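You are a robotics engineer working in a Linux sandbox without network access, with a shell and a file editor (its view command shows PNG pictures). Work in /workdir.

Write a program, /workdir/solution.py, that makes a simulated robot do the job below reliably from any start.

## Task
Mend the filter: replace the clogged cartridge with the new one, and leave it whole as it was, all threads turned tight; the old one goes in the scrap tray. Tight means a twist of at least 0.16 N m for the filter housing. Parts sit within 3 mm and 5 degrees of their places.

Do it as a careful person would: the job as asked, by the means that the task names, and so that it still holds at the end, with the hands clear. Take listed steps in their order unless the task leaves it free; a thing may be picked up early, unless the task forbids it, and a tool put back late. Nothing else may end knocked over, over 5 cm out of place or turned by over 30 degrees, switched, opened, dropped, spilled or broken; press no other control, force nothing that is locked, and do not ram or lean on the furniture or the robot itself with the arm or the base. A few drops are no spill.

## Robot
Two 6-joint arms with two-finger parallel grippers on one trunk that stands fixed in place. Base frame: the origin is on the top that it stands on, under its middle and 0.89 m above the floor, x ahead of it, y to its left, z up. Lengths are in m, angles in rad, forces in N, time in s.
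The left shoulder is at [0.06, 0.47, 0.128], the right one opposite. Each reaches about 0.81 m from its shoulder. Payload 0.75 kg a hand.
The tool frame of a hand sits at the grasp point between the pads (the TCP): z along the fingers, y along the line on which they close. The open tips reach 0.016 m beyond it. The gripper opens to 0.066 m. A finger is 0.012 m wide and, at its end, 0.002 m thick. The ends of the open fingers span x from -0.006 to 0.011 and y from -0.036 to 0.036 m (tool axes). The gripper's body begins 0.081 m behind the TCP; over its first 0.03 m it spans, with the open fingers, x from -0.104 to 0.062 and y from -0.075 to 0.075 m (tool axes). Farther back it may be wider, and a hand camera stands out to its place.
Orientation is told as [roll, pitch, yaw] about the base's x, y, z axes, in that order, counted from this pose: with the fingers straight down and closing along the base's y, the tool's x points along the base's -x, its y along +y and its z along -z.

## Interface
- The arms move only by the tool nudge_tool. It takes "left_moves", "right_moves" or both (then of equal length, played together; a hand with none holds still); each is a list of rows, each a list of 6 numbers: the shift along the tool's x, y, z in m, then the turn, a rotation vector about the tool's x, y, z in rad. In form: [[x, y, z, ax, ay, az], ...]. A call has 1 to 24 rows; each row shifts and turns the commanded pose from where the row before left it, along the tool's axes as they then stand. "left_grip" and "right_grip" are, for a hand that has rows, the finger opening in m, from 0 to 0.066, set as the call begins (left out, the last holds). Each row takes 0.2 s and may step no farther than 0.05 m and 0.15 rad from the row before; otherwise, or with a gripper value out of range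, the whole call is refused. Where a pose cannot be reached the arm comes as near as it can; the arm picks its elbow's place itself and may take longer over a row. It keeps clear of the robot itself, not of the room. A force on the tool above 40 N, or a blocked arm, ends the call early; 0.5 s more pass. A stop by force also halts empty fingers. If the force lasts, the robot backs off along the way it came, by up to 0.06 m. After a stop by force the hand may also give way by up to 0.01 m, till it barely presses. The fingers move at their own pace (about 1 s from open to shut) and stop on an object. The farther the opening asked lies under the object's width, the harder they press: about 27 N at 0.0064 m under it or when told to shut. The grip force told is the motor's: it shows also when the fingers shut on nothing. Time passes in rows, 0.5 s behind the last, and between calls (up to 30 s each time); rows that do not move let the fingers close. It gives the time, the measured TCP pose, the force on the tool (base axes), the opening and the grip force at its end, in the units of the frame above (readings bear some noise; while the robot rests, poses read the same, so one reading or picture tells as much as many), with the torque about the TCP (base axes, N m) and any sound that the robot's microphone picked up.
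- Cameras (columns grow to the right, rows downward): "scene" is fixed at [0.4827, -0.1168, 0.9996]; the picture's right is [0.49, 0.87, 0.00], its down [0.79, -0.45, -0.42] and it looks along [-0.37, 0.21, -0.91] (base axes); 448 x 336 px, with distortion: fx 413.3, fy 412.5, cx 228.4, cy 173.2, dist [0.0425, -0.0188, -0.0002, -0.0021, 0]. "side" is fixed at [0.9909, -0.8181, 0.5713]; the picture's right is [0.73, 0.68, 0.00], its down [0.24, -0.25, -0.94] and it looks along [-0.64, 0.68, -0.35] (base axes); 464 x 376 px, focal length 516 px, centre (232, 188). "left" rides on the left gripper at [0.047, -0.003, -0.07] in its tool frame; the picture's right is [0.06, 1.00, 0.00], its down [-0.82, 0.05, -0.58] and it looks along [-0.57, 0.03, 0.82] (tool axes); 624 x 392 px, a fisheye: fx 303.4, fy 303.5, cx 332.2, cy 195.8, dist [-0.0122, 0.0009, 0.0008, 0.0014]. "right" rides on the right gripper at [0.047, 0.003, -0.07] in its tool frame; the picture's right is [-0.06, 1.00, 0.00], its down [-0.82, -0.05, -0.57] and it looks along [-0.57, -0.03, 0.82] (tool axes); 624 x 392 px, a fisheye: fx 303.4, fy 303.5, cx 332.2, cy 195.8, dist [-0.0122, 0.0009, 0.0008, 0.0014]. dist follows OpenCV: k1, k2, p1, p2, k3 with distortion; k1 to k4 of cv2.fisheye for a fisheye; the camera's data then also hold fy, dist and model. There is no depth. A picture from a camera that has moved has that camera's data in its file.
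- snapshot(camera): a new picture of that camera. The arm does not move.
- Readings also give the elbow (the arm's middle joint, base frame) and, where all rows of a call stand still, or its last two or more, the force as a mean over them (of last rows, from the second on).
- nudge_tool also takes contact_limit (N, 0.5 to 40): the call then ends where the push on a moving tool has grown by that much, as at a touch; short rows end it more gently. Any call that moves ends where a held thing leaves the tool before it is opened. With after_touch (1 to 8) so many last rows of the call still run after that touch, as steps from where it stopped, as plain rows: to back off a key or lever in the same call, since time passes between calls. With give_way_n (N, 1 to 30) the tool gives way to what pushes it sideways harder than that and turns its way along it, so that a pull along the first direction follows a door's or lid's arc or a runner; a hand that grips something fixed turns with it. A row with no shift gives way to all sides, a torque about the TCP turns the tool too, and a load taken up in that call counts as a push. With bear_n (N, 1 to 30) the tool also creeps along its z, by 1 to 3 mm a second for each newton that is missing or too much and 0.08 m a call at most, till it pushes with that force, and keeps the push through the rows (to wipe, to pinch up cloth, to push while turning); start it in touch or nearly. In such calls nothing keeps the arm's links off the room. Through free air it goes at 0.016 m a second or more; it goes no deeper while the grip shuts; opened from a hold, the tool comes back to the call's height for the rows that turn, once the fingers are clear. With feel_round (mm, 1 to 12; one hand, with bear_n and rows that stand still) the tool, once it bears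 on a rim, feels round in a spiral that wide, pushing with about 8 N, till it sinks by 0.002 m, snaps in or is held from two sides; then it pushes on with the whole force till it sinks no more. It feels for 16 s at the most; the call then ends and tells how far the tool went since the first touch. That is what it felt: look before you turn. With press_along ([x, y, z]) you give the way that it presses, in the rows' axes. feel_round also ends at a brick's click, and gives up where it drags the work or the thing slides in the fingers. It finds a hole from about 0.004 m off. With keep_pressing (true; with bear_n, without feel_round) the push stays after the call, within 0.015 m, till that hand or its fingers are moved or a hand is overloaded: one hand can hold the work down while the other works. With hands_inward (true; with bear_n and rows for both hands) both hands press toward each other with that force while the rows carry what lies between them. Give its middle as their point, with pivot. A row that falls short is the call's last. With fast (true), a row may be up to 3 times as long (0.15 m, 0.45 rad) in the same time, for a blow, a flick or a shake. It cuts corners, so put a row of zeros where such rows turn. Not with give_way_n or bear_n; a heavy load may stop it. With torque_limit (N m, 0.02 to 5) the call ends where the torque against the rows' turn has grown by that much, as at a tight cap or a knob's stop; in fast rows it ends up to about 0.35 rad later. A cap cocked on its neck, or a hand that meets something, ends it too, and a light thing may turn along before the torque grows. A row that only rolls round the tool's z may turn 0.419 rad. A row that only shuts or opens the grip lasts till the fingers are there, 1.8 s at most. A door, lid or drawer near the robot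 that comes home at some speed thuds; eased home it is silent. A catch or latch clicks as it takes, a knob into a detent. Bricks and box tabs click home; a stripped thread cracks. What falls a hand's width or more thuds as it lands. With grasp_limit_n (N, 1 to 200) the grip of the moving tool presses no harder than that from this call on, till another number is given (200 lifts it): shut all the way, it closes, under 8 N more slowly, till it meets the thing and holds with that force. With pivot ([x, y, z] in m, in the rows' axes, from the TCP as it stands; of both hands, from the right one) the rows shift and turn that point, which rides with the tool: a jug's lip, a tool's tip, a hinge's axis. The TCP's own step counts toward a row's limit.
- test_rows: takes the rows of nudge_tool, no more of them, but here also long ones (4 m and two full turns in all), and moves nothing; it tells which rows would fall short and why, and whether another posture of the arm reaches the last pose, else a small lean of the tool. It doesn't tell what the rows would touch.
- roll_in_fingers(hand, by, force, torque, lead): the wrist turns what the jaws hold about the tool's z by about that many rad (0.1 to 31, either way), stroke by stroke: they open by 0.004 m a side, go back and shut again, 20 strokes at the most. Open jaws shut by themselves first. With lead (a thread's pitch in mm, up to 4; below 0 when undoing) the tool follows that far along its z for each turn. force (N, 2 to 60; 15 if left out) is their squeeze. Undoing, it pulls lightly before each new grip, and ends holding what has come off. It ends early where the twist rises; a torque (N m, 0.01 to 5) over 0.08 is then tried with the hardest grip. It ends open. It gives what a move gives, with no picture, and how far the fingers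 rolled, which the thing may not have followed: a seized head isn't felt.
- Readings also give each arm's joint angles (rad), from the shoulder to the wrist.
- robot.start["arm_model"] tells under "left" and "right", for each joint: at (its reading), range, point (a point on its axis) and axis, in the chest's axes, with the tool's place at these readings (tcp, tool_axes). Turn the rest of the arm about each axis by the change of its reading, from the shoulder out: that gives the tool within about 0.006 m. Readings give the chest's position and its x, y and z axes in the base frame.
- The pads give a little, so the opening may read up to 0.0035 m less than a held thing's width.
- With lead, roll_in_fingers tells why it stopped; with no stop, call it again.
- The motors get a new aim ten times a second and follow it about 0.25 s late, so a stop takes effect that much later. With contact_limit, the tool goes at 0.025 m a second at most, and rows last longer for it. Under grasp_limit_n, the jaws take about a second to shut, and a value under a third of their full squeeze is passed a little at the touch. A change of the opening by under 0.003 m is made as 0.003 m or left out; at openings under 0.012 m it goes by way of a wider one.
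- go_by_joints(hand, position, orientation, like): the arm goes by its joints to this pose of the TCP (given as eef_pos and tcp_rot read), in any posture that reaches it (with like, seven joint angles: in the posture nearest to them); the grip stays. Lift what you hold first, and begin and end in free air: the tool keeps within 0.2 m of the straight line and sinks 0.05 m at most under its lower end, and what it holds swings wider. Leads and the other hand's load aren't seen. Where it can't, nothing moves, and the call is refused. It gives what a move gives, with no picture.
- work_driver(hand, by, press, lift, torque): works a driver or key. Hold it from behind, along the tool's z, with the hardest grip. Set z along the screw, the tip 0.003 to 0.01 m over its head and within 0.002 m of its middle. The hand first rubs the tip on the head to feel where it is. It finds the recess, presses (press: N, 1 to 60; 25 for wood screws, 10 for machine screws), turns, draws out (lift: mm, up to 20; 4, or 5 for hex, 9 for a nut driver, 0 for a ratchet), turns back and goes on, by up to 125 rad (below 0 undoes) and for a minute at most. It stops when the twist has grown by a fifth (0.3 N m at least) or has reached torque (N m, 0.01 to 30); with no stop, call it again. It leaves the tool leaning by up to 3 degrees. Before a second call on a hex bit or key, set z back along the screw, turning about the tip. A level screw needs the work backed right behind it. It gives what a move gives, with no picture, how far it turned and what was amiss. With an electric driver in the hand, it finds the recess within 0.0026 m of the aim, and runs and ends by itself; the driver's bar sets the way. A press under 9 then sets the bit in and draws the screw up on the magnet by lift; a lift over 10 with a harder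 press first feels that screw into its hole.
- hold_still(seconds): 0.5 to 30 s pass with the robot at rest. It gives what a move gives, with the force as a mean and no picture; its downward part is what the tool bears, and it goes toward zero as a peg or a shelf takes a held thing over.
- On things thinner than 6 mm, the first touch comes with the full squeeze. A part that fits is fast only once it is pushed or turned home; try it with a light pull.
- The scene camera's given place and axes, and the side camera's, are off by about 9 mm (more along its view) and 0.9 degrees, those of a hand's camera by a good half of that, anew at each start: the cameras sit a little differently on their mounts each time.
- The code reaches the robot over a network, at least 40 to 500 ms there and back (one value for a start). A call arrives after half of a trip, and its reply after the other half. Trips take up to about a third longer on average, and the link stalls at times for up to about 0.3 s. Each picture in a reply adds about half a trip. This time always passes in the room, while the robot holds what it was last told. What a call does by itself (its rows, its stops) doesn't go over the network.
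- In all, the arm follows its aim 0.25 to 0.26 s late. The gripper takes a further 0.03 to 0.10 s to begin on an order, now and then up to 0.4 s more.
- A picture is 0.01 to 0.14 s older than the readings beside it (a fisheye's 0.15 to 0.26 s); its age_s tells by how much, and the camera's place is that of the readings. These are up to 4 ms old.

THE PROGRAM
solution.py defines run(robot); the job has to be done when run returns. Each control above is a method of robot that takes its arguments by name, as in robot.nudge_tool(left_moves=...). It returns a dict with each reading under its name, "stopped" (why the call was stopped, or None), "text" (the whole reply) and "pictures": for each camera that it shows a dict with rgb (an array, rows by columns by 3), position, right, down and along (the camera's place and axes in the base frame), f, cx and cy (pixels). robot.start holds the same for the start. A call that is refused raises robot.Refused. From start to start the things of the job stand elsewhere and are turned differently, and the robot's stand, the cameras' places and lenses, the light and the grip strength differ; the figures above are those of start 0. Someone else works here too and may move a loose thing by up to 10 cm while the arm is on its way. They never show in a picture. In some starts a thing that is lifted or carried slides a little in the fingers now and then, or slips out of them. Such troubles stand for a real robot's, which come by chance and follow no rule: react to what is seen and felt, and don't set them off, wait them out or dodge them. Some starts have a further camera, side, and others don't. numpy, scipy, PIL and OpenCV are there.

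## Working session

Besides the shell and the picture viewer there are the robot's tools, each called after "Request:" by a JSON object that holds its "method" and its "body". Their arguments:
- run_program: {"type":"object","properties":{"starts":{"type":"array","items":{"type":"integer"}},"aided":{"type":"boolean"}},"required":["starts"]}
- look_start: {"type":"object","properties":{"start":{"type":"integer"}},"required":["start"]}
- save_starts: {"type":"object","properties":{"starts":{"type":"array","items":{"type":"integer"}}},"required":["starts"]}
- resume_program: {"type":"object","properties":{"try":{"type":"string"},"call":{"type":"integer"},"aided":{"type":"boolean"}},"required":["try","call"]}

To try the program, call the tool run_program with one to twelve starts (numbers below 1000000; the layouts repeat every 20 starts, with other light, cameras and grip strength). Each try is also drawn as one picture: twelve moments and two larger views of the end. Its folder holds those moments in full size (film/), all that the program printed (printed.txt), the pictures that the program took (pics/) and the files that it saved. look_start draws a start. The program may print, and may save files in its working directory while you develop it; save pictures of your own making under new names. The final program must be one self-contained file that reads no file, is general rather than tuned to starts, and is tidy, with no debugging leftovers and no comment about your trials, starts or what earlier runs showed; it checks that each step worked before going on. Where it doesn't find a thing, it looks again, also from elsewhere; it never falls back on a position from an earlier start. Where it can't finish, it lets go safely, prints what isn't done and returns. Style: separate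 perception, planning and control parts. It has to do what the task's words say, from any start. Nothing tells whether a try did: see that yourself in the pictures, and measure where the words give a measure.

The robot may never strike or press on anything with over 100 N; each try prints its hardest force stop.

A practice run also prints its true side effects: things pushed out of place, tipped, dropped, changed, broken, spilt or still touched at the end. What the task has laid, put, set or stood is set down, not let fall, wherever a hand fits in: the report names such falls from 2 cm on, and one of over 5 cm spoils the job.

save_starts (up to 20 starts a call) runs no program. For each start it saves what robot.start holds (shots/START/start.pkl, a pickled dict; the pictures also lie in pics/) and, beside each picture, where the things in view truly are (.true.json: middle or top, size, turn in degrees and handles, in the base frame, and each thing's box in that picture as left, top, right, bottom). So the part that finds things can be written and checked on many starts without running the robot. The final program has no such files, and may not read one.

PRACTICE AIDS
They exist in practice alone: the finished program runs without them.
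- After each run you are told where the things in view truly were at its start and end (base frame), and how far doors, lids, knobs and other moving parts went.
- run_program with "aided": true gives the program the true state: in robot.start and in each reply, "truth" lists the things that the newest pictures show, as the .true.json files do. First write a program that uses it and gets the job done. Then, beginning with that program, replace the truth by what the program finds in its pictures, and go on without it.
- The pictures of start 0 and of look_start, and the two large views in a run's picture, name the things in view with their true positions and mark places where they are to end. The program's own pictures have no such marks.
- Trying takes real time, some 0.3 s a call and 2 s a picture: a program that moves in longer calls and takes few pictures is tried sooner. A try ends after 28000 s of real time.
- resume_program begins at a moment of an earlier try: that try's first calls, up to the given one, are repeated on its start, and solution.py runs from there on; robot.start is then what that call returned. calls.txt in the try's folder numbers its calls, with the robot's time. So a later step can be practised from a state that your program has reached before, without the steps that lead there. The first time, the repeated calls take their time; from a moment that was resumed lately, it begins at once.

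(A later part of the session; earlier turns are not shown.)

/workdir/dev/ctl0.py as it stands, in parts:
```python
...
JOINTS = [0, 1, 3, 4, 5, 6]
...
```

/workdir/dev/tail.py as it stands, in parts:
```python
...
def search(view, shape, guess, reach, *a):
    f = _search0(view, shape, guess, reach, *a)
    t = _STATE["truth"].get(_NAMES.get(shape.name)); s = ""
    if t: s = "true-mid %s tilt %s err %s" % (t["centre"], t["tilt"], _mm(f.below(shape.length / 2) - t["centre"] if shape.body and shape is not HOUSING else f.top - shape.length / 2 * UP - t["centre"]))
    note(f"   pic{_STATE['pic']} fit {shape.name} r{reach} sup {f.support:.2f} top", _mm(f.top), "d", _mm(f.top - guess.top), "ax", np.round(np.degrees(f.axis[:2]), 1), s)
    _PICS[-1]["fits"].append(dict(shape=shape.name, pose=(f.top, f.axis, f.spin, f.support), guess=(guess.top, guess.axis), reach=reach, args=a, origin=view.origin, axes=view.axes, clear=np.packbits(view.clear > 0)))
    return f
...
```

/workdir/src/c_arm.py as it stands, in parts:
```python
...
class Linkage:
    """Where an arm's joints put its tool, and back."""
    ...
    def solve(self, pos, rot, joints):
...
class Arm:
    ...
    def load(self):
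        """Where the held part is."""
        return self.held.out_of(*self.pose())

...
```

```bash
cd /workdir; sed -n '/===== park_housing/,$p' runs/016_start8/trace.txt | sed 's/ F \[[^]]*\]//; s/true-mid//' | cut -c1-230; tail -22 runs/016_start1/trace.txt | cut -c1-250
```

```text
===== park_housing call 131
#132 t212 l g/park_housing/settle n3   p [264.9, 25.8, 206.4] gap 60.0 Tz -0.02  
#133 t217 l park_housing/straddle/settle n19   p [260.6, 42.4, 206.1] gap 60.0 Tz 0.07  
   pic20 fit housing r0.025 sup 0.76 top [266.6, 26.5, 170.8] d [-0.0, -0.1, 0.8] ax [-0.4 -0.1]  [0.255, 0.022, 0.102] tilt 0 err [11.6, 4.5, 0.8]
      offs [0, 4, 4, -48, -30, 22] doubt 0.6 2.0
#135 t219 l park_housing/straddle/settle n5   p [267.3, 26.4, 171.0] gap 60.0 Tz 0.05  
#136 t221 l park_housing/straddle/settle n2   p [266.7, 26.0, 169.8] gap 60.0 Tz -0.03  
#137 t222 l park_housing/straddle/settle n2   p [264.7, 26.1, 168.8] gap 60.0 Tz -0.16  
#138 t223 l park_housing/straddle/settle n2   p [265.1, 26.9, 170.1] gap 60.0 Tz -0.10  
   pic21 fit housing r0.025 sup 0.65 top [266.1, 27.0, 170.5] d [0.2, 0.7, 0.5] ax [-0.1  0.1]  [0.255, 0.022, 0.102] tilt 0 err [11.1, 5.0, 0.5]
      offs [0, 4, 4, -49, -29, 26] doubt 0.4 1.1
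#140 t226 l park_housing/take/grip n1 0  p [266.6, 26.2, 172.4] gap 39.1 Tz -0.07  
#141 t227 l line_up/carry/settle n3   p [266.2, 29.7, 192.1] gap 39.1 Tz 0.08  
#142 t228 l line_up/carry/settle n2   p [266.0, 27.0, 196.9] gap 39.1 Tz -0.05  
#143 t230 l line_up/carry/settle n2   p [266.0, 26.9, 198.4] gap 39.1 Tz -0.10  
   pic22 fit housing r0.008 sup 0.33 top [264.3, 32.6, 200.2] d [-1.6, 6.2, 1.4] ax [-1.5 -0.3]  [0.255, 0.021, 0.129] tilt 1 err [9.3, 11.6, 3.2]
   pic22 fit neck r0.015 sup 0.00 top [266.2, 27.2, 37.0] d [0.0, 0.0, 0.0] ax [0. 0.] 
#145 t233 l line_up/carry/settle n4   p [264.2, 29.5, 234.1] gap 39.1 Tz -0.04  
#146 t234 l line_up/carry/settle n2   p [265.4, 28.3, 235.2] gap 39.1 Tz -0.10  
#147 t235 l line_up/carry/settle n2   p [266.3, 27.5, 232.4] gap 39.1 Tz 0.05  
#148 t236 l line_up/carry/settle n2   p [267.2, 26.9, 232.8] gap 39.1 Tz 0.07  
   pic23 fit housing r0.008 sup 0.64 top [266.0, 28.9, 231.5] d [-1.0, 2.4, -1.5] ax [-0.9  1.5]  [0.256, 0.022, 0.163] tilt 1 err [10.0, 6.9, 0.5]
   pic23 fit neck r0.015 sup 0.00 top [266.2, 27.2, 37.0] d [0.0, 0.0, 0.0] ax [0. 0.] 
#150 t240 l park_housing/carry/settle n6   p [266.1, 24.9, 293.1] gap 39.1 Tz -0.09  
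#151 t242 l set_down/carry/settle n8   p [121.8, 90.7, 292.6] gap 39.1 Tz 0.13  
#152 t245 l set_down/carry/settle n6   p [128.1, 88.1, 180.1] gap 39.1 Tz -0.08  
#153 t246 l set_down/carry/settle n2   p [123.5, 90.4, 176.3] gap 39.1 Tz 0.03  
   pic24 fit housing r0.008 sup 0.71 top [122.5, 92.1, 174.3] d [-0.0, -0.3, -0.5] ax [-0.1 -0.4]  [0.114, 0.089, 0.106] tilt 1 err [8.5, 3.1, 0.3]
#155 t248 l set_down/carry/settle n3   p [126.1, 90.7, 159.4] gap 39.1 Tz -0.05  
#156 t250 l set_down/carry/settle n2   p [124.1, 90.4, 160.1] gap 39.1 Tz -0.09  
#157 t251 l set_down/carry/settle n3   p [124.1, 89.4, 152.3] gap 39.1 Tz 0.06  
#158 t254 l g/park_housing/set_down n19  {'contact_limit': 4} p [124.3, 89.1, 138.4] gap 39.1 Tz 0.10 STOP stopped in row 10 (left hand): the force on the tool changed by as much as was asked; the commanded pose now lies on the ro
#159 t255 l set_down/release/grip n1 0.066  p [124.3, 89.3, 138.3] gap 66.1 Tz 0.05  
#160 t257 l set_down/release/settle n5   p [125.1, 91.4, 183.0] gap 66.1 Tz -0.03  
   pic25 fit housing r0.02 sup 0.86 top [123.2, 89.4, 135.8] d [-0.9, -1.5, -0.2] ax [-0.1 -0.6]  [0.114, 0.087, 0.068] tilt 0 err [9.2, 2.4, -0.2]
      offs [0, 4, 5, -47, -37, 27] doubt 0.6 2.0
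===== scrap_old call 161
#162 t260 l spot/travel/settle n5   p [125.6, 87.9, 256.5] gap 66.1 Tz -0.10  
#163 t263 l spot/travel/settle n9   p [251.4, 58.7, 239.3] gap 66.1 Tz 0.10  
   pic26 fit clogged cartridge r0.04 sup 0.79 top [264.6, 23.7, 130.8] d [-1.6, -3.5, 0.8] ax [ 1.4 -0.6]  [0.255, 0.022, 0.078] tilt 0 err [8.4, 2.3, 0.3]
      offs [0, 4, 5, -56, -46, 33] doubt 0.7 2.9
#165 t266 l reach_for/straddle/settle n7   p [264.0, 34.9, 169.1] gap 66.1 Tz -0.09  
   pic27 fit clogged cartridge r0.025 sup 0.86 top [268.6, 24.3, 130.0] d [-0.2, 2.5, 0.0] ax [-0.6  1.7]  [0.255, 0.022, 0.078] tilt 0 err [14.1, 0.8, -0.5]
      offs [0, 3, 3, -60, -22, 41] doubt 0.5 2.0
#167 t268 l reach_for/straddle/settle n5   p [269.1, 27.6, 129.4] gap 66.1 Tz -0.08  
#168 t270 l reach_for/straddle/settle n2   p [267.9, 27.1, 127.2] gap 66.1 Tz -0.03  
#169 t271 l reach_for/straddle/settle n2   p [267.2, 26.8, 130.0] gap 66.1 Tz 0.11  
#170 t272 l reach_for/straddle/settle n2   p [267.7, 26.9, 128.7] gap 66.1 Tz 0.05  
   pic28 fit clogged cartridge r0.025 sup 0.87 top [267.0, 29.3, 129.9] d [-0.4, -0.0, -0.1] ax [-0.4  0.5]  [0.255, 0.022, 0.078] tilt 0 err [12.4, 6.8, -0.6]
      offs [0, 3, 4, -59, -17, 41] doubt 0.4 1.1
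#172 t275 l scrap_old/take/grip n1 0  p [267.1, 29.4, 128.8] gap 40.7 Tz 0.16  
#173 t277 l scrap_old/carry/settle n8   p [268.0, 27.1, 167.7] gap 40.7 Tz 0.09  
#174 t279 l scrap_old/carry/settle n6   p [266.2, 30.7, 273.4] gap 40.7 Tz 0.09  
#175 t283 l set_down/carry/settle n12   p [180.3, 254.3, 273.4] gap 40.7 Tz -0.01  
#176 t285 l set_down/carry/settle n7   p [180.5, 254.2, 149.0] gap 40.7 Tz 0.07  
   pic29 fit clogged cartridge r0.008 sup 0.73 top [179.7, 255.4, 149.7] d [0.4, -0.6, -0.5] ax [-0.4  0.6]  [0.173, 0.248, 0.098] tilt 0 err [7.1, 6.8, -0.8]
#178 t287 l set_down/carry/settle n3   p [181.8, 255.6, 129.5] gap 40.7 Tz 0.09  
#179 t289 l set_down/carry/settle n3   p [179.3, 254.1, 119.9] gap 40.7 Tz 0.07  
#180 t291 l g/scrap_old/set_down n17  {'contact_limit': 4} p [179.6, 255.4, 107.5] gap 40.7 Tz 0.05 STOP stopped in row 9 (left hand): the force on the tool changed by as much as was asked; the commanded pose now lies on the row's
#181 t293 l set_down/release/grip n1 0.066  p [178.8, 256.9, 107.5] gap 65.7 Tz -0.10  
#182 t295 l set_down/release/settle n5   p [180.7, 256.0, 151.9] gap 65.7 Tz 0.04  
   pic30 fit clogged cartridge r0.02 sup 0.83 top [178.2, 257.4, 108.9] d [-0.6, 0.7, -0.1] ax [-0.2  0.3]  [0.172, 0.25, 0.057] tilt 0 err [6.5, 7.1, -0.6]
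      offs [0, 3, 4, -58, -11, 41] doubt 0.6 2.1
#184 t298 l rest/travel/settle n6   p [179.6, 257.6, 258.5] gap 65.7 Tz -0.00  
#185 t302 l rest/travel/settle n19   p [302.2, 420.9, 327.8] gap 65.7 Tz -0.01  
===== fit_new call 185
#187 t311 r seat_camera/travel/settle n33   p [169.5, -311.4, 238.8] gap 66.1 Tz 0.05  
   seat right 1.00 [2.2, 1.1, 4.5]
#189 t313 r spot/travel/settle n2   p [168.9, -311.2, 260.2] gap 66.1 Tz 0.11  
#191 t321 r spot/travel/settle n33   p [157.0, -279.0, 238.2] gap 66.1 Tz -0.09  
   pic32 fit new cartridge r0.04 sup 0.89 top [165.2, -283.3, 105.7] d [-26.8, -3.3, -3.3] ax [-2.7  1.6]  [0.155, -0.275, 0.057] tilt 0 err [12.7, -9.7, -3.7]
      offs [0, -1, -2, 45, 1, 0] doubt 0.9 4.4
#193 t325 r reach_for/straddle/settle n9   p [139.6, -276.1, 146.8] gap 66.1 Tz -0.07  
   pic33 fit new cartridge r0.025 sup 0.91 top [152.8, -274.9, 108.0] d [1.3, 1.0, -1.0] ax [-0.9  0.9]  [0.155, -0.275, 0.057] tilt 0 err [-1.4, -0.7, -1.4]
      offs [0, 1, -4, 53, -9, 3] doubt 0.5 1.7
#195 t328 r reach_for/straddle/settle n5   p [153.3, -271.2, 110.4] gap 66.1 Tz 0.17  
#196 t329 r reach_for/straddle/settle n2   p [153.9, -271.5, 109.5] gap 66.1 Tz 0.08  
#197 t330 r reach_for/straddle/settle n2   p [152.9, -271.6, 109.9] gap 66.1 Tz 0.05  
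#198 t331 r reach_for/straddle/settle n2   p [153.7, -272.1, 108.4] gap 66.1 Tz 0.04  
   pic34 fit new cartridge r0.025 sup 0.89 top [152.2, -271.8, 108.5] d [1.2, -0.0, -0.5] ax [-0.5  0.4]  [0.155, -0.275, 0.057] tilt 0 err [-2.3, 2.8, -1.0]
      offs [0, 1, -5, 55, -10, 7] doubt 0.4 1.0
#200 t334 r fit_new/take/grip n1 0  p [153.8, -271.1, 107.8] gap 40.7 Tz 0.06  
#201 t337 r g/fit_new/settle n11   p [150.4, -274.5, 324.1] gap 40.7 Tz -0.09  
   pic35 fit new cartridge r0.008 sup 0.71 top [149.0, -274.3, 324.9] d [0.3, 0.1, 0.1] ax [-0.6  0.5]  [0.152, -0.281, 0.273] tilt 0 err [-2.5, 6.2, -0.6]
#203 t343 r fit_new/carry/settle n21   p [271.6, 32.8, 321.8] gap 40.7 Tz 0.10  
#204 t345 r fit_new/carry/settle n7   p [266.1, 32.1, 210.7] gap 40.7 Tz -0.07  
   pic36 fit new cartridge r0.008 sup 0.65 top [265.1, 29.7, 211.1] d [-0.1, -0.2, 0.3] ax [-0.8 -1.9]  [0.272, 0.025, 0.16] tilt 1 err [-6.1, 6.5, -1.4]
   pic36 fit neck r0.04 sup 1.00 top [248.6, 27.8, 34.0] d [-17.5, -2.8, -3.0] ax [ 0.1 -0.9] 
      offs [0, 0, -5, 55, -10, 7] doubt 1.2 4.5
#206 t348 r line_up/carry/settle n5   p [250.8, 30.0, 166.8] gap 40.7 Tz -0.03  
#207 t349 r line_up/carry/settle n2   p [250.3, 28.6, 171.9] gap 40.7 Tz 0.02  
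   pic37 fit new cartridge r0.008 sup 0.72 top [249.4, 26.3, 173.0] d [0.0, 0.0, -0.0] ax [0.1 0. ]  [0.256, 0.021, 0.122] tilt 1 err [-6.7, 5.3, -1.5]
   pic37 fit neck r0.015 sup 1.00 top [248.8, 27.6, 35.8] d [0.2, 0.3, -1.2] ax [-0.6 -0.1] 
      offs [0, 0, -5, 55, -11, 6] doubt 1.1 3.9
#209 t352 r line_up/carry/settle n3   p [248.2, 28.4, 147.3] gap 40.7 Tz -0.07  
#210 t353 r line_up/carry/settle n2   p [251.2, 29.3, 154.6] gap 40.7 Tz 0.10  
#211 t354 r line_up/carry/settle n2   p [250.3, 28.6, 148.9] gap 40.7 Tz 0.06  
#212 t356 r line_up/carry/settle n2   p [249.3, 30.5, 150.6] gap 40.7 Tz 0.03  
   pic38 fit new cartridge r0.008 sup 0.78 top [248.7, 28.1, 151.1] d [0.0, -0.0, 0.0] ax [-0.   0.2]  [0.255, 0.023, 0.1] tilt 1 err [-6.2, 4.9, -1.4]
   pic38 fit neck r0.015 sup 1.00 top [249.2, 27.5, 36.4] d [0.3, -0.0, -0.6] ax [-0.7 -0.1] 
      offs [0, -1, -4, 53, -10, 7] doubt 1.1 3.4
#214 t358 r g/fit_new/press_home n16  {'contact_limit': 5} p [248.8, 29.7, 146.7] gap 40.7 Tz -0.00 STOP stopped in row 2 (right hand): the force on the tool changed by as much as was asked; the commanded pose now lies on the row'
#215 t360 r g/fit_new/press_home n6  {'bear_n': 8} p [250.9, 34.1, 141.9] gap 40.7 Tz 0.00  
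#216 t377 r g/fit_new/press_home n3  {'bear_n': 10, 'feel_round': 5} p [250.1, 32.5, 140.6] gap 40.7 Tz 0.06  ['the right tool went since the first touch: [-0.0008, -0.0015, -0.0016]']
===== let_go call 216
#217 t378 l g/let_go/grip n1 0.066  p [304.0, 422.0, 329.0] gap 65.7 Tz 0.05  
#218 t380 r g/let_go/grip n1 0.066  p [249.8, 30.0, 132.6] gap 65.7 Tz 0.11  
   pic19 fit housing r0.015 sup 0.73 top [138.6, 32.4, 170.4] d [0.0, 0.4, -0.4] ax [-0.5 -0. ] true-mid [0.138, 0.034, 0.102] tilt 0 err [0.6, -1.6, 0.4]
===== park_housing call 111
#112 t144 l g/park_housing/settle n3   p [137.6, 32.4, 207.9] gap 60.0 F [0.1, 0.8, -4.7] Tz 0.00  
#113 t148 l park_housing/straddle/settle n15   p [135.8, 48.5, 208.4] gap 60.0 F [3.3, -9.1, 2.4] Tz 0.07  
   pic20 fit housing r0.025 sup 0.80 top [137.9, 32.4, 172.4] d [-0.6, -0.0, 2.4] ax [0.2 0.7] true-mid [0.138, 0.034, 0.102] tilt 0 err [-0.1, -1.6, 2.4]
      offs [0, -1, -1, -8, 5, -16] doubt 0.6 2.0
#115 t150 l park_housing/straddle/settle n5   p [137.7, 33.6, 171.3] gap 60.0 F [1.0, -0.9, 3.2] Tz 0.07  
#116 t151 l park_housing/straddle/settle n2   p [137.8, 33.1, 169.7] gap 60.0 F [0.7, -1.9, 4.4] Tz 0.11  
#117 t152 l park_housing/straddle/settle n2   p [138.5, 34.3, 169.1] gap 60.0 F [-2.8, 8.6, -2.8] Tz -0.03  
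#118 t153 l park_housing/straddle/settle n2   p [138.6, 32.9, 170.1] gap 60.0 F [-1.0, 8.1, -1.9] Tz -0.04  
   pic21 fit housing r0.025 sup 0.71 top [138.4, 34.3, 170.1] d [0.2, 1.0, 0.1] ax [ 0.1 -0. ] true-mid [0.138, 0.034, 0.102] tilt 0 err [0.4, 0.3, 0.1]
      offs [0, -2, -1, -10, 7, -15] doubt 0.4 1.2
#120 t154 l park_housing/take/grip n1 0  p [138.5, 32.8, 170.8] gap 38.6 F [0.1, 3.0, 0.5] Tz 0.01  
#121 t155 l line_up/carry/settle n4   p [138.1, 35.0, 193.3] gap 38.6 F [-0.8, -0.4, -8.1] Tz 0.10  
#122 t156 l line_up/carry/settle n2   p [139.3, 33.0, 199.6] gap 38.6 F [-0.3, -2.6, -4.4] Tz 0.04  
#123 t157 l line_up/carry/settle n2   p [138.5, 34.7, 198.8] gap 38.6 F [0.9, 0.2, 1.2] Tz 0.01  
   pic22 fit housing r0.008 sup 0.66 top [139.2, 36.4, 198.6] d [-0.1, 1.3, 0.4] ax [0.3 0. ] true-mid [0.139, 0.035, 0.13] tilt 0 err [0.2, 1.4, 0.6]
   pic22 fit neck r0.015 sup 0.00 top [138.8, 34.0, 37.0] d [0.0, 0.0, 0.0] ax [0. 0.] 
#125 t160 l line_up/carry/settle n4   p [138.6, 32.2, 232.4] gap 0.0 F [-0.4, 1.2, -1.3] Tz -0.00 STOP stopped in row 4 (left hand): the held thing left the tool; the commanded pose is now the measured one ['stopped in row 4 (left hand): the held thi
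===== let_go call 125
#126 t161 l g/let_go/grip n1 0.066  p [138.4, 31.9, 232.4] gap 65.8 F [0.2, -0.4, 1.4] Tz 0.02  
#127 t162 r g/let_go/grip n1 0.066  p [298.1, -424.3, 333.2] gap 66.0 F [-0.1, 0.5, -0.8] Tz 0.03  
```

```bash
cd /workdir && cat > dev/mv.py <<'E'
import sys; sys.path.insert(0,'/workdir/dev')
from lib import *
def M(r): return pickle.load(open(sorted(glob.glob('/workdir/runs/%s'%r))[-1]+'/moves.pkl','rb'))
I=lambda v:' '.join('%4d'%x for x in np.round(np.asarray(v)*1000))
if __name__=='__main__':
    prev={}
    for m in M(sys.argv[1]):
        a0=prev.get(m['side'],m['q0']); prev[m['side']]=m['q1'] if m['stop'] else m['q1']+np.clip(m['aim']-m['q1'],-.05,.05)
        if int(sys.argv[2])<=m['call']<=int(sys.argv[3]):
            tau=m['J'].T@m['ft']
            print('#%3d'%m['call'],m['side'][0],'n%2d'%m['n'],'g' if m['grip'] is not None else ' ','daim',I(m['aim']-a0)[:24],'| dq',I(m['q1']-m['q0'])[:24],'| lag',I(m['aim']-m['q1']),'| tau',np.round(tau[:5],1))
E
python3 dev/mv.py 016_start8 28 75;  python3 dev/mv.py 016_start8 193 214
```

```text
# 29 l n 2   daim    0   -6   41   -7  -24 | dq   -1    4   29  -11  -26 | lag    2  -20   10    6   -4    1 | tau [-0.4 -1.  -3.6 -0.2 -2.6]
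# 30 l n 2   daim    1  -10  -22    6   11 | dq    0  -11   -1    7    7 | lag    3  -19  -10    5    0    1 | tau [-0.3  2.2  1.2 -0.2 -0.3]
# 31 l n 2   daim    1   19   -4   -7    0 | dq    3    1   -8   -6    0 | lag    2   -1   -6    4    0   -2 | tau [-0.   1.4  3.4 -0.1  2.2]
# 32 l n 2   daim  -12    0   21    5    0 | dq   -1    0    7    4   -2 | lag  -10   -1    8    5    1   -5 | tau [ 0.3 -1.1 -1.9  0.2 -1.1]
# 35 l n 2   daim    0    0  -19   -8   -6 | dq   -1    4  -11   -6   -2 | lag   -9   -2   -4    1   -4   -8 | tau [-0.3  1.5  2.5 -0.1  1.5]
# 36 l n 2   daim    0  -22   25    0   -1 | dq    0   -2   12   -2   -2 | lag   -9  -22    9    4   -3   -9 | tau [-0.4 -0.4 -3.5  0.  -2.9]
# 37 l n 2   daim    1   -2  -21    6    1 | dq    0   -5   -2    5   -1 | lag   -8  -18   -9    5   -1  -11 | tau [-0.1  1.9  0.6 -0.1 -0.4]
# 38 l n 2   daim    1   21   -1   -5    5 | dq   -1    0   -6   -4    6 | lag   -6    3   -4    4   -2   -7 | tau [0.1 0.4 1.3 0.1 1. ]
# 39 l n 1 g daim    0    0    0    0    0 | dq    0   -1    1   -1   -2 | lag   -6    4   -5    5    1   -6 | tau [ 0.2 -0.5  0.8 -0.   1.1]
# 40 l n 9   daim    0    0    0    0    0 | dq   -1    4   -9    5    9 | lag   -5    0    4    0   -9    4 | tau [ 0.4 -1.5 -0.3  0.1  0.6]
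# 41 l n 1 g daim    0    0    0    0    0 | dq    0    0    1   -3   -6 | lag   -6    0    3    3   -2    4 | tau [ 0.1 -0.7 -0.2  0.1  0.3]
# 42 l n 7   daim    0    0    0    0    0 | dq   -1    0    4    0   -3 | lag   -5    0   -1    3    1   -6 | tau [ 0.3 -0.   0.5  0.1  0.4]
# 44 l n 2   daim   13    4   19    5    2 | dq    6    2   12   -1   -1 | lag    1    6    1    9    6  -10 | tau [-0.6 -1.7 -1.6 -0.2 -0.5]
# 45 l n 2   daim  -15    2  -28    2    3 | dq   -6    6  -23    3   15 | lag   -7    2   -4    8   -6   -4 | tau [0.4 1.3 2.7 0.  1.7]
# 46 l n 2   daim   13  -22   29   -1  -16 | dq   -1    0   15    1  -17 | lag    6  -19   10    7   -5    6 | tau [-0.3 -0.5 -3.3 -0.1 -2.6]
# 47 l n 2   daim    3   -3  -20   -4    9 | dq    2   -3   -3    0    5 | lag    7  -20   -7    2    0    9 | tau [-0.1  1.5  0.3 -0.1 -0.5]
# 48 l n 1 g daim    0    0    0    0    0 | dq    1   -5   -1   -1   -5 | lag    6  -15   -6    4    5    5 | tau [-0.3  0.3 -0.3 -0.1 -0.3]
# 49 l n 9   daim    0    0    0    0    0 | dq   -1   -1   -2   -9    4 | lag    6  -13   -4   13    1    7 | tau [-0.8  0.2  0.6 -0.6  0.6]
# 50 l n 1 g daim    0    0    0    0    0 | dq    3    0    0   12    1 | lag    4  -13   -5    1    0    4 | tau [-0.1  1.8  2.1 -0.2  0.8]
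# 51 l n 7   daim    0    0    0    0    0 | dq    2    0  -11   -4   10 | lag    2  -13    6    5  -10   -8 | tau [ 0.1  2.   3.1 -0.1  1.7]
# 53 l n 2   daim  -16   28   23    4   -9 | dq  -10   16   18    6  -15 | lag   -5    2    7    3   -4   -8 | tau [ 0.2 -0.1  1.   0.2  0.9]
# 54 l n 2   daim   16  -24  -29   -8   13 | dq    7   -3  -12  -10    8 | lag    4  -19  -10    5    1    0 | tau [-0.5  2.4  1.4 -0.2 -0.1]
# 55 l n 2   daim  -13   -3    0    8    1 | dq   -3   -3   -2    7    1 | lag   -5  -18   -8    6    2    6 | tau [-0.1  1.7  0.8 -0.1 -0.2]
# 56 l n 1 g daim    0    0    0    0    0 | dq   -1    0   -6    0    6 | lag   -4  -19   -2    6   -4    6 | tau [ 0.2  0.5  0.8 -0.1  0.3]
# 57 l n 9   daim    0    0    0    0    0 | dq   -4   -1   -2    2    3 | lag    0  -18    0    4   -7    2 | tau [-0.3 -0.7 -0.6 -0.1 -0.4]
# 58 l n 1 g daim    0    0    0    0    0 | dq    1   -2   -3    0    0 | lag   -1  -16    3    4   -7    1 | tau [ 0.2  0.9  0.2  0.  -0.3]
# 59 l n 7   daim    0    0    0    0    0 | dq   -1    0   -2    1   -2 | lag   -1  -16    5    3   -5  -10 | tau [ 0.3  0.9 -0.5  0.1 -0.9]
# 61 l n 2   daim   16   23   26   -8   -6 | dq   10    5   18   -6   -8 | lag    4    5    8    2   -2   -8 | tau [-0.4 -1.8 -1.5 -0.  -0.3]
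# 62 l n 2   daim  -16    0  -26    4   10 | dq   -5    0   -9    1   10 | lag   -8    5   -9    6   -2   -1 | tau [0.8 0.6 2.8 0.2 2.1]
# 63 l n 2   daim    0    0    0    1   -8 | dq   -1    0   -3    1   -8 | lag   -7    4   -6    5   -3    4 | tau [0.3 0.2 1.  0.  0.8]
# 64 l n 2   daim    1   -1   20   -1    7 | dq   -1    0   17    1    3 | lag   -5    4   -2    3    2    2 | tau [ 0.2 -1.1 -2.   0.1 -1.1]
# 65 l n 1 g daim    0    0    0    0    0 | dq   -5   -1    2   -5   -6 | lag    0    4   -4    9    7   -2 | tau [-0.2 -1.1 -1.6 -0.2 -0.8]
# 66 l n 9   daim    0    0    0    0    0 | dq    7    4   -8   14    3 | lag   -7    0    4   -5    4    2 | tau [ 0.4 -0.8  1.7  0.3  1.5]
# 67 l n 1 g daim    0    0    0    0    0 | dq    0    1    2   -7   12 | lag   -7   -1    3    2   -8    0 | tau [0.7 0.8 3.2 0.2 2.3]
# 68 l n 7   daim    0    0    0    0    0 | dq   -1    0    1   -3   -7 | lag   -6   -1    1    5   -1  -10 | tau [ 0.   0.   0.4 -0.   0.3]
# 70 l n 2   daim   -1  -19  -35    1    2 | dq   -1    2  -33    2    4 | lag   -7  -20   -5    5   -3  -11 | tau [0.2 1.7 1.2 0.1 0.2]
# 71 l n 2   daim    1   -4   32   -4   -6 | dq    0   -3   13   -4   -9 | lag   -6  -21   15    5    0   -4 | tau [-0.6 -0.3 -3.1 -0.1 -2.6]
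# 72 l n 2   daim    1   -1    2    6   11 | dq    0    2    2    5   13 | lag   -5  -24   15    7   -1    0 | tau [-0.3 -0.7 -3.5 -0.1 -2.8]
# 73 l n 2   daim   12   -3    1   -4  -10 | dq    2   -5    7    1  -11 | lag    5  -23    9    1    0    2 | tau [-0.6 -0.5 -3.8 -0.2 -3. ]
# 74 l n 1 g daim    0    0    0    0    0 | dq    2    0   -1  -10   -4 | lag    3  -23   10   11    4   -2 | tau [-0.8 -0.1 -1.3 -0.3 -1.3]
# 75 l n 9   daim    0    0    0    0    0 | dq   -4   -3    3    1   -1 | lag    7  -20    7   10    5    9 | tau [-0.9  3.9  1.5 -0.6 -0.8]
#193 r n 9   daim  179   -8  323 -150 -342 | dq  173   -7  319 -149 -340 | lag   -2    4    4    4    2  -10 | tau [-0.3 -0.4 -1.  -0.4 -0.1]
#195 r n 5   daim  -67   74   78  -10 -151 | dq  -56   73   74  -10 -148 | lag  -12    3    9    3   -2  -21 | tau [ 0.4 -0.7 -1.1  0.5  0. ]
#196 r n 2   daim    0    1    4    0   -3 | dq   -2    3    1   -1   -2 | lag  -10    1   12    4   -3  -20 | tau [ 0.3 -0.7 -0.8  0.3  0.1]
#197 r n 2   daim   13  -20    3    4   -1 | dq    4   -8    4    0   -4 | lag    0  -12   10    8    0  -16 | tau [-0.1 -0.5 -2.8 -0.3 -1.3]
#198 r n 2   daim  -12   24  -19    1    7 | dq   -7    6    0    3   -1 | lag   -6    6   -9    6    8  -10 | tau [0.  0.5 1.9 0.2 0.7]
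#200 r n 1 g daim    0    0    0    0    0 | dq   -2    5   -1    1   -1 | lag   -4   -1   -7    4    8  -10 | tau [0.2 0.2 1.1 0.4 0.7]
#201 r n11   daim    0  -29 -723    2  749 | dq   12  -44 -705    2  748 | lag  -16   15  -25    5   10  -22 | tau [-0.3  0.7  2.4 -0.   0.7]
#203 r n21   daim  -44  904 -1036  106 -29 | dq  -51  931 -1072  101 -27 | lag   -9  -13   13   10  -19   -7 | tau [0.4 3.6 5.  0.3 3.8]
#204 r n 7   daim   18  165   58    1  120 | dq    9  158   56    0  104 | lag    1   -6   14   11   -4   -2 | tau [-0.3 -0.9 -0.8 -0.1 -0.4]
#206 r n 5   daim   27  -64  212    0 -134 | dq   23  -32  202    6 -126 | lag    4  -35   17    7   -9   -2 | tau [-0.1 -0.2 -3.6 -0.1 -3.5]
#207 r n 2   daim    4  -14   10   -9   -4 | dq    1  -13    5   -3    0 | lag    7  -36   22    2  -13   -3 | tau [-0.6  0.  -3.5 -0.2 -3.5]
#209 r n 3   daim    2   -2   82   -1  -79 | dq    7   -7   96   -8  -88 | lag    2  -28    3   10   -3   -3 | tau [-0.1 -0.  -3.5 -0.1 -3.2]
#210 r n 2   daim  -16   23  -31   10   12 | dq   -9    0  -24   13   14 | lag   -4   -6   -4    7   -5   -7 | tau [0.4 2.6 4.6 0.2 2.9]
#211 r n 2   daim   16    4   27   -9  -10 | dq    4    1   17   -9  -11 | lag    8   -3    6    7   -4   -5 | tau [-0.  -1.2 -1.1  0.1 -0.3]
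#212 r n 2   daim    0    3  -24    6    9 | dq    2   12  -26    2   20 | lag    6  -12    9   11  -14   -1 | tau [-0.4  2.1  4.2 -0.1  2.9]
#214 r n16   daim  -14   -2  119    4 -107 | dq    0    3    7    4   -6 | lag   -8  -14  115   11 -113    2 | tau [-0.3  1.8  2.7 -0.   1.6]
```

```bash
cd /workdir && tail -32 runs/016_start0/trace.txt | sed 's/ F \[[^]]*\]//; s/true-mid//' | cut -c1-330; python3 dev/fits.py 016_start8 22 23 26 36 37 38 016_start0 -3 -2 -1
```

```text
#194 t323 l line_up/carry/settle n2   p [210.0, -41.0, 150.3] gap 40.8 Tz -0.05  
#195 t324 l line_up/carry/settle n2   p [208.1, -37.7, 146.3] gap 40.8 Tz -0.09  
   pic40 fit new cartridge r0.008 sup 0.79 top [208.1, -36.2, 145.7] d [0.0, 0.0, -0.1] ax [ 0.4 -0.7]  [0.211, -0.035, 0.094] tilt 1 err [-3.3, -0.6, -0.8]
   pic40 fit neck r0.015 sup 0.92 top [208.1, -38.0, 37.0] d [0.3, -0.8, -0.0] ax [-0.6 -0.4] 
      offs [0, -1, 3, 14, -4, -11] doubt 1.1 3.7
#197 t326 l line_up/carry/settle n2   p [210.3, -42.4, 155.0] gap 40.8 Tz -0.06  
#198 t327 l line_up/carry/settle n2   p [209.0, -41.9, 150.2] gap 40.8 Tz 0.10  
#199 t328 l line_up/carry/settle n2   p [210.2, -42.4, 150.3] gap 40.8 Tz 0.03  
#200 t329 l line_up/carry/settle n2   p [209.3, -43.0, 150.4] gap 40.8 Tz -0.02  
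   pic41 fit new cartridge r0.008 sup 0.78 top [209.4, -41.4, 150.1] d [0.0, 0.0, 0.0] ax [ 0.1 -0.1]  [0.212, -0.039, 0.098] tilt 1 err [-2.7, -2.3, -0.4]
   pic41 fit neck r0.015 sup 0.98 top [209.0, -39.8, 35.9] d [0.1, 0.1, -1.1] ax [-0.6 -0.1] 
      offs [0, -1, 4, 14, -5, -11] doubt 1.1 3.4
#202 t331 l line_up/carry/settle n2   p [209.0, -41.2, 143.0] gap 40.8 Tz -0.03  
#203 t332 l line_up/carry/settle n2   p [209.3, -42.8, 151.9] gap 40.8 Tz -0.12  
#204 t334 l line_up/carry/settle n2   p [209.7, -41.4, 152.0] gap 40.8 Tz 0.10  
#205 t335 l line_up/carry/settle n2   p [210.1, -42.6, 155.3] gap 40.8 Tz 0.08  
   pic42 fit new cartridge r0.008 sup 0.74 top [210.1, -41.0, 155.1] d [0.0, -0.0, 0.0] ax [-0.2  0.3]  [0.213, -0.039, 0.103] tilt 1 err [-2.7, -2.2, -0.4]
   pic42 fit neck r0.015 sup 0.96 top [209.0, -39.8, 35.9] d [0.0, -0.1, -1.1] ax [-0.4  0.4] 
      offs [0, -1, 4, 14, -5, -11] doubt 1.1 3.2
#207 t337 l line_up/carry/settle n2   p [209.5, -41.1, 147.7] gap 40.8 Tz 0.12  
#208 t338 l line_up/carry/settle n2   p [209.8, -42.1, 152.9] gap 40.8 Tz -0.10  
#209 t339 l line_up/carry/settle n2   p [208.9, -41.3, 148.0] gap 40.8 Tz -0.05  
#210 t340 l line_up/carry/settle n2   p [210.5, -44.8, 154.1] gap 40.8 Tz -0.08  
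   pic43 fit new cartridge r0.008 sup 0.71 top [210.3, -43.2, 153.7] d [-0.0, 0.1, 0.0] ax [-0.1  0.7]  [0.213, -0.041, 0.101] tilt 0 err [-2.6, -2.8, 0.2]
   pic43 fit neck r0.015 sup 0.98 top [209.2, -40.1, 36.1] d [0.3, -0.4, -0.9] ax [-0.3 -0.2] 
      offs [0, -1, 3, 14, -6, -10] doubt 1.1 3.0
#212 t342 l g/fit_new/press_home n18  {'contact_limit': 5} p [211.2, -44.0, 151.8] gap 40.8 Tz 0.05 STOP stopped in row 2 (left hand): the force on the tool changed by as much as was asked; the commanded pose now lies on the row's line, as far along as the tool got ["stopped in row 2 (left hand): the force on the tool changed by
#213 t344 l g/fit_new/press_home n6  {'bear_n': 8} p [213.4, -49.6, 144.5] gap 40.8 Tz 0.02  
#214 t361 l g/fit_new/press_home n3  {'bear_n': 10, 'feel_round': 5} p [210.0, -44.3, 144.3] gap 40.5 Tz -0.10  ['the left tool went since the first touch: [-0.0035, 0.0053, -0.0001]']
===== let_go call 214
#215 t363 l g/let_go/grip n1 0.066  p [209.9, -43.2, 145.0] gap 65.5 Tz -0.00  
#216 t364 r g/let_go/grip n1 0.066  p [301.7, -421.8, 330.5] gap 65.8 Tz -0.03  
```

View /workdir/v/m.png

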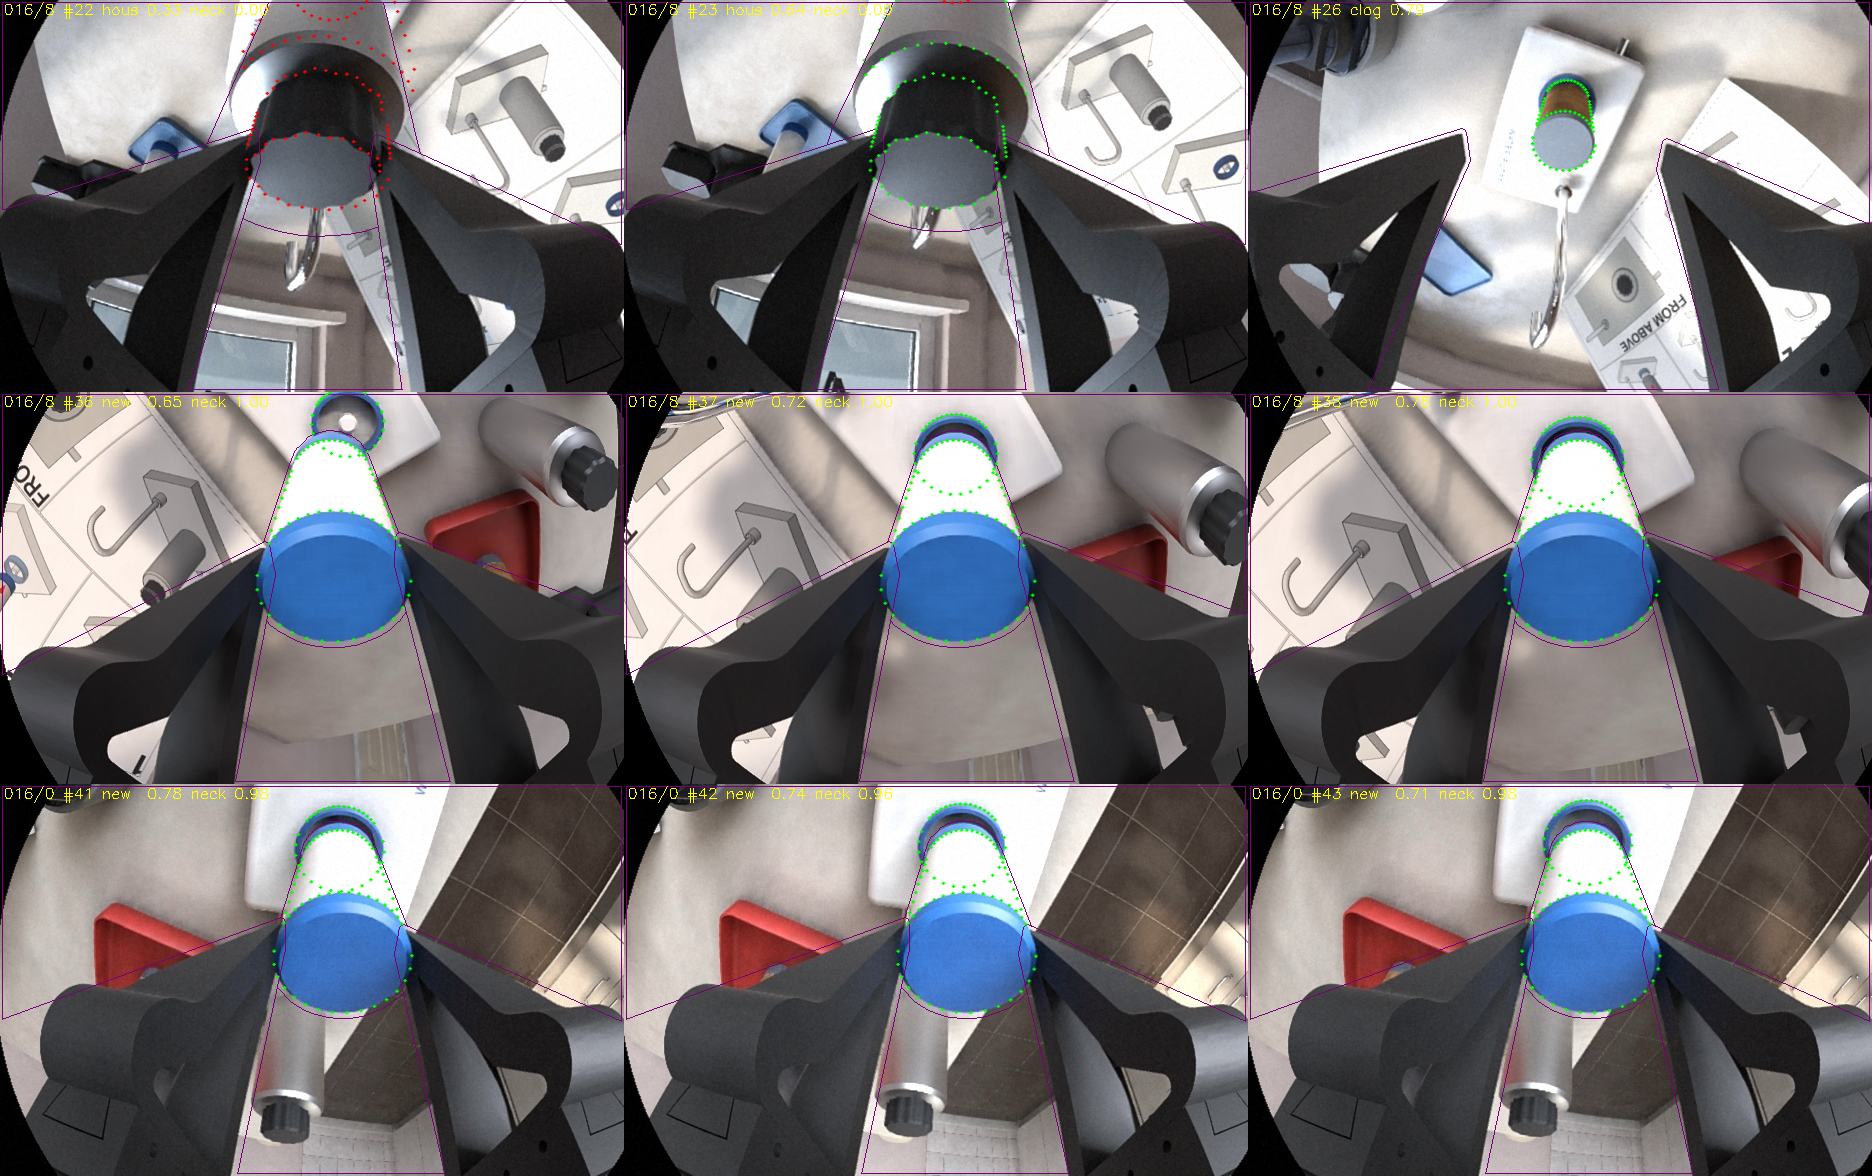

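```bash
cd /workdir && python3 dev/mv.py 016_start0 186 212 | cut -c1-125; python3 - <<'E'
import sys; sys.path.insert(0,'/workdir/dev')
from lib import *
import ctl0
for r in ('014_start1','014_start16'):
    log=pickle.load(open('runs/%s/sysid.pkl'%r,'rb')); st=int(r.split('start')[1]); s=pickle.load(open('shots/%d/start.pkl'%st,'rb'))
    lk=Linkage(s['arm_model']['left'],np.array(s['chest position'])); print(r)
    I=lambda v:' '.join('%4d'%x for x in np.round(np.asarray(v)*1000)); pa=pq=None
    for e in log[5:28]+log[-12:]:
        q=np.array(e['rep']['left_joint angles'])[JOINTS]; a=lk.solve(*e['cmd']['left'],q)
        if pa is not None: print('daim',I(a-pa)[:24],'| dq',I(q-pq)[:24],'| lag',I(a-q))
        pa,pq=a,q
    break
E
```

```text
#187 l n 5   daim    9 -115  319    4 -197 | dq    7  -92  312   -1 -193 | lag    0  -26    9    9  -12    0 | tau [-0.4 -0.2
#188 l n 2   daim    2   -5  -27    5    0 | dq    1   -7  -12    5   -7 | lag    2  -24   -6    9   -5   -3 | tau [-0.2  3. 
#189 l n 2   daim    1   20   19    0   11 | dq    4    0   19    0    4 | lag   -1   -4   -7    9    1   -4 | tau [-0.1 -0.7
#190 l n 2   daim  -14    2  -34    0    3 | dq   -2    0  -27    0    4 | lag  -13   -2  -14    9    0   -3 | tau [0.5 2.7 3
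#192 l n 3   daim   -4    4   93    3  -70 | dq   -7   -5   95    4  -74 | lag   -9    3   -6    7   -1    0 | tau [ 0.2 -0.6
#193 l n 2   daim   14   10  -36   -1   12 | dq    6    5  -26    0   13 | lag   -2    7  -17    7   -2   -2 | tau [-0.3  1.1
#194 l n 2   daim  -15    4   24    0   -9 | dq   -6    8    1    0   -7 | lag  -11    3    6    7   -3   -9 | tau [ 0.6 -0.9
#195 l n 2   daim   13  -22    6    0    7 | dq    1    0   11    1    7 | lag    1  -19    0    6   -4   -8 | tau [-0.5  0.5
#197 l n 2   daim    2   23  -39   -6   11 | dq    1   -1  -28   -4   14 | lag    3   -1   -3    3  -11   -1 | tau [-0.3  2.2
#198 l n 2   daim    1    5   22    4   -8 | dq    2    0   15    0  -10 | lag    2    4    4    7   -8    0 | tau [-0.  -1.1
#199 l n 2   daim  -12    5  -27    1   11 | dq   -2    3   -5    1    1 | lag   -8    6  -18    7    2    0 | tau [0.5 1.2 2
#200 l n 2   daim   12    2   -5    0    6 | dq    2    5  -10    0    8 | lag    2    3  -13    7   -1   -2 | tau [-0.8  2. 
#202 l n 2   daim    1  -28   34   -5  -13 | dq    2   -6   35   -5  -21 | lag    2  -24   -3    5    2   -2 | tau [ 0.  -0.1
#203 l n 2   daim  -13   -4  -35    6   17 | dq   -2    0  -30    5   21 | lag   -9  -28   -9    6   -3   -4 | tau [ 0.7  2.4
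#204 l n 2   daim    0   -4   29   -5  -13 | dq    0   -9   16   -5  -11 | lag   -9  -23    4    6   -5    0 | tau [-0.1  1.3
#205 l n 2   daim    0   23  -21    6    6 | dq    0    2  -13    0    7 | lag  -10   -1   -4   12   -6   -1 | tau [ 0.1  2.3
#207 l n 2   daim    1  -20   37    2  -16 | dq    1   -6   36    1  -23 | lag   -9  -20    6   11   -4   -1 | tau [-0.1 -0.4
#208 l n 2   daim    0   22  -33    1   15 | dq    0    0  -17    1   12 | lag   -8    2  -10   11   -1   -5 | tau [0.2 2.4 4
#209 l n 2   daim    0    4   18    0   -5 | dq    0    6    6    3   -1 | lag   -8    0    2    8   -5   -5 | tau [0.  0.9 2
#210 l n 2   daim    0  -20  -22   -6    0 | dq    0    1  -21   -2    2 | lag   -7  -20    1    5   -7   -5 | tau [0.2 2.6 2
#212 l n18   daim   12   18  123   -2  -93 | dq    1   -6   18   -6  -11 | lag    5   -1  114    8  -93   -6 | tau [0.4 1.2 1
014_start1
daim    0    0    0    0    0 | dq    0   -5   13    0   -7 | lag   -4  -20    4    8   -1    5
daim    0  -29  115    0  -86 | dq    0  -28  113    0  -85 | lag   -4  -21    5    8   -1    5
daim    0    0    0    0    0 | dq    0    0    2    0    0 | lag   -4  -21    3    8   -1    5
daim    0   -2   10    0   -8 | dq    0   -2    5    0   -7 | lag   -4  -22    9    8   -2    4
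daim    0   -2   10    0   -8 | dq    0   -1    7    0   -5 | lag   -4  -23   12    8   -5    4
daim    0   -2   10    0   -8 | dq    0   -4   12    0   -9 | lag   -4  -21   10    8   -4    4
daim    0    2  -10    0    8 | dq    0    0    2    0    5 | lag   -4  -19   -2    8   -1    4
daim    0    2  -10    0    8 | dq    0    0   -2    0    5 | lag   -4  -17  -10    8    2    4
daim    0    2  -10    0    8 | dq    0    0  -10    0    9 | lag   -4  -14  -11    8    1    4
daim    0    2  -11    0    8 | dq    0    0  -18    0   11 | lag   -4  -12   -3    8   -2    4
daim    0    3  -11    0    8 | dq    0    0   -5    0    7 | lag   -4   -9   -9    8   -1    4
daim    0    3  -11    0    8 | dq    0    0  -12    0    8 | lag   -4   -7   -8    8   -1    4
daim    0    3  -11    0    8 | dq    0    0  -12    0    9 | lag   -4   -4   -7    8   -1    4
daim    0    3  -11    0    9 | dq    0    0  -14    0    9 | lag   -4   -1   -4    8   -2    4
daim    0   -3   11    0   -9 | dq    0    0    0    0   -2 | lag   -4   -4    7    8   -8    4
daim    0   -3   11    0   -8 | dq    0    0    3    0   -9 | lag   -4   -7   15    8   -8    4
daim    0   -3   11    0   -8 | dq    0    0   12    0   -8 | lag   -4   -9   14    8   -8    4
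daim    0   -3   11    0   -8 | dq    0    0   13    0  -11 | lag   -4  -12   12    8   -5    4
daim    0   -2   11    0   -8 | dq    0    0   12    0   -9 | lag   -4  -14   10    8   -4    4
daim    0   -2   10    0   -8 | dq    0    0    7    0   -5 | lag   -4  -17   14    8   -7    4
daim    0   -2   10    0   -8 | dq    0    0   10    0   -9 | lag   -4  -19   14    8   -6    4
daim    0   -2   10    0   -8 | dq    0    0   14    0  -10 | lag   -4  -21   10    8   -4    4
daim    0   12  -52    0   41 | dq   -7  -10  -36    0   38 | lag    3    1   -6    8   -2    5
daim    0    0    0    0    0 | dq    0    1   -4    0    2 | lag    3    0   -2    8   -4    5
daim    0   14  -57    0   43 | dq    0   14  -54    0   40 | lag    3    0   -5    8   -1    5
daim    0  -14   57    0  -43 | dq    0    2   37    0  -35 | lag    3  -16   15    8   -9    5
daim    0    0    0    0    0 | dq    2    0    1    0   -1 | lag    1  -16   14    8   -8    5
daim    0  -12   52    0  -41 | dq    0   -2   49    0  -41 | lag    1  -26   17    8   -7    5
daim  -21   14  -22    0    8 | dq  -11   -1    0    0    2 | lag   -9  -11   -5    8   -2   -5
daim    0    0    0    0    0 | dq    0    0    0    0    0 | lag   -9  -11   -5    8   -2   -3
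daim   21  -14   22    0   -8 | dq    9    0    6    0   -5 | lag    3  -25   11    8   -4    7
daim    0    0    0    0    0 | dq    0    0    0    0    0 | lag    3  -25   11    8   -4    7
daim    0    0    0    0    0 | dq    0   -2    1    0    0 | lag    3  -23   10    8   -4    5
daim    0    0    0    0    0 | dq    0    0    0    0    0 | lag    3  -23   10    8   -4    5
```

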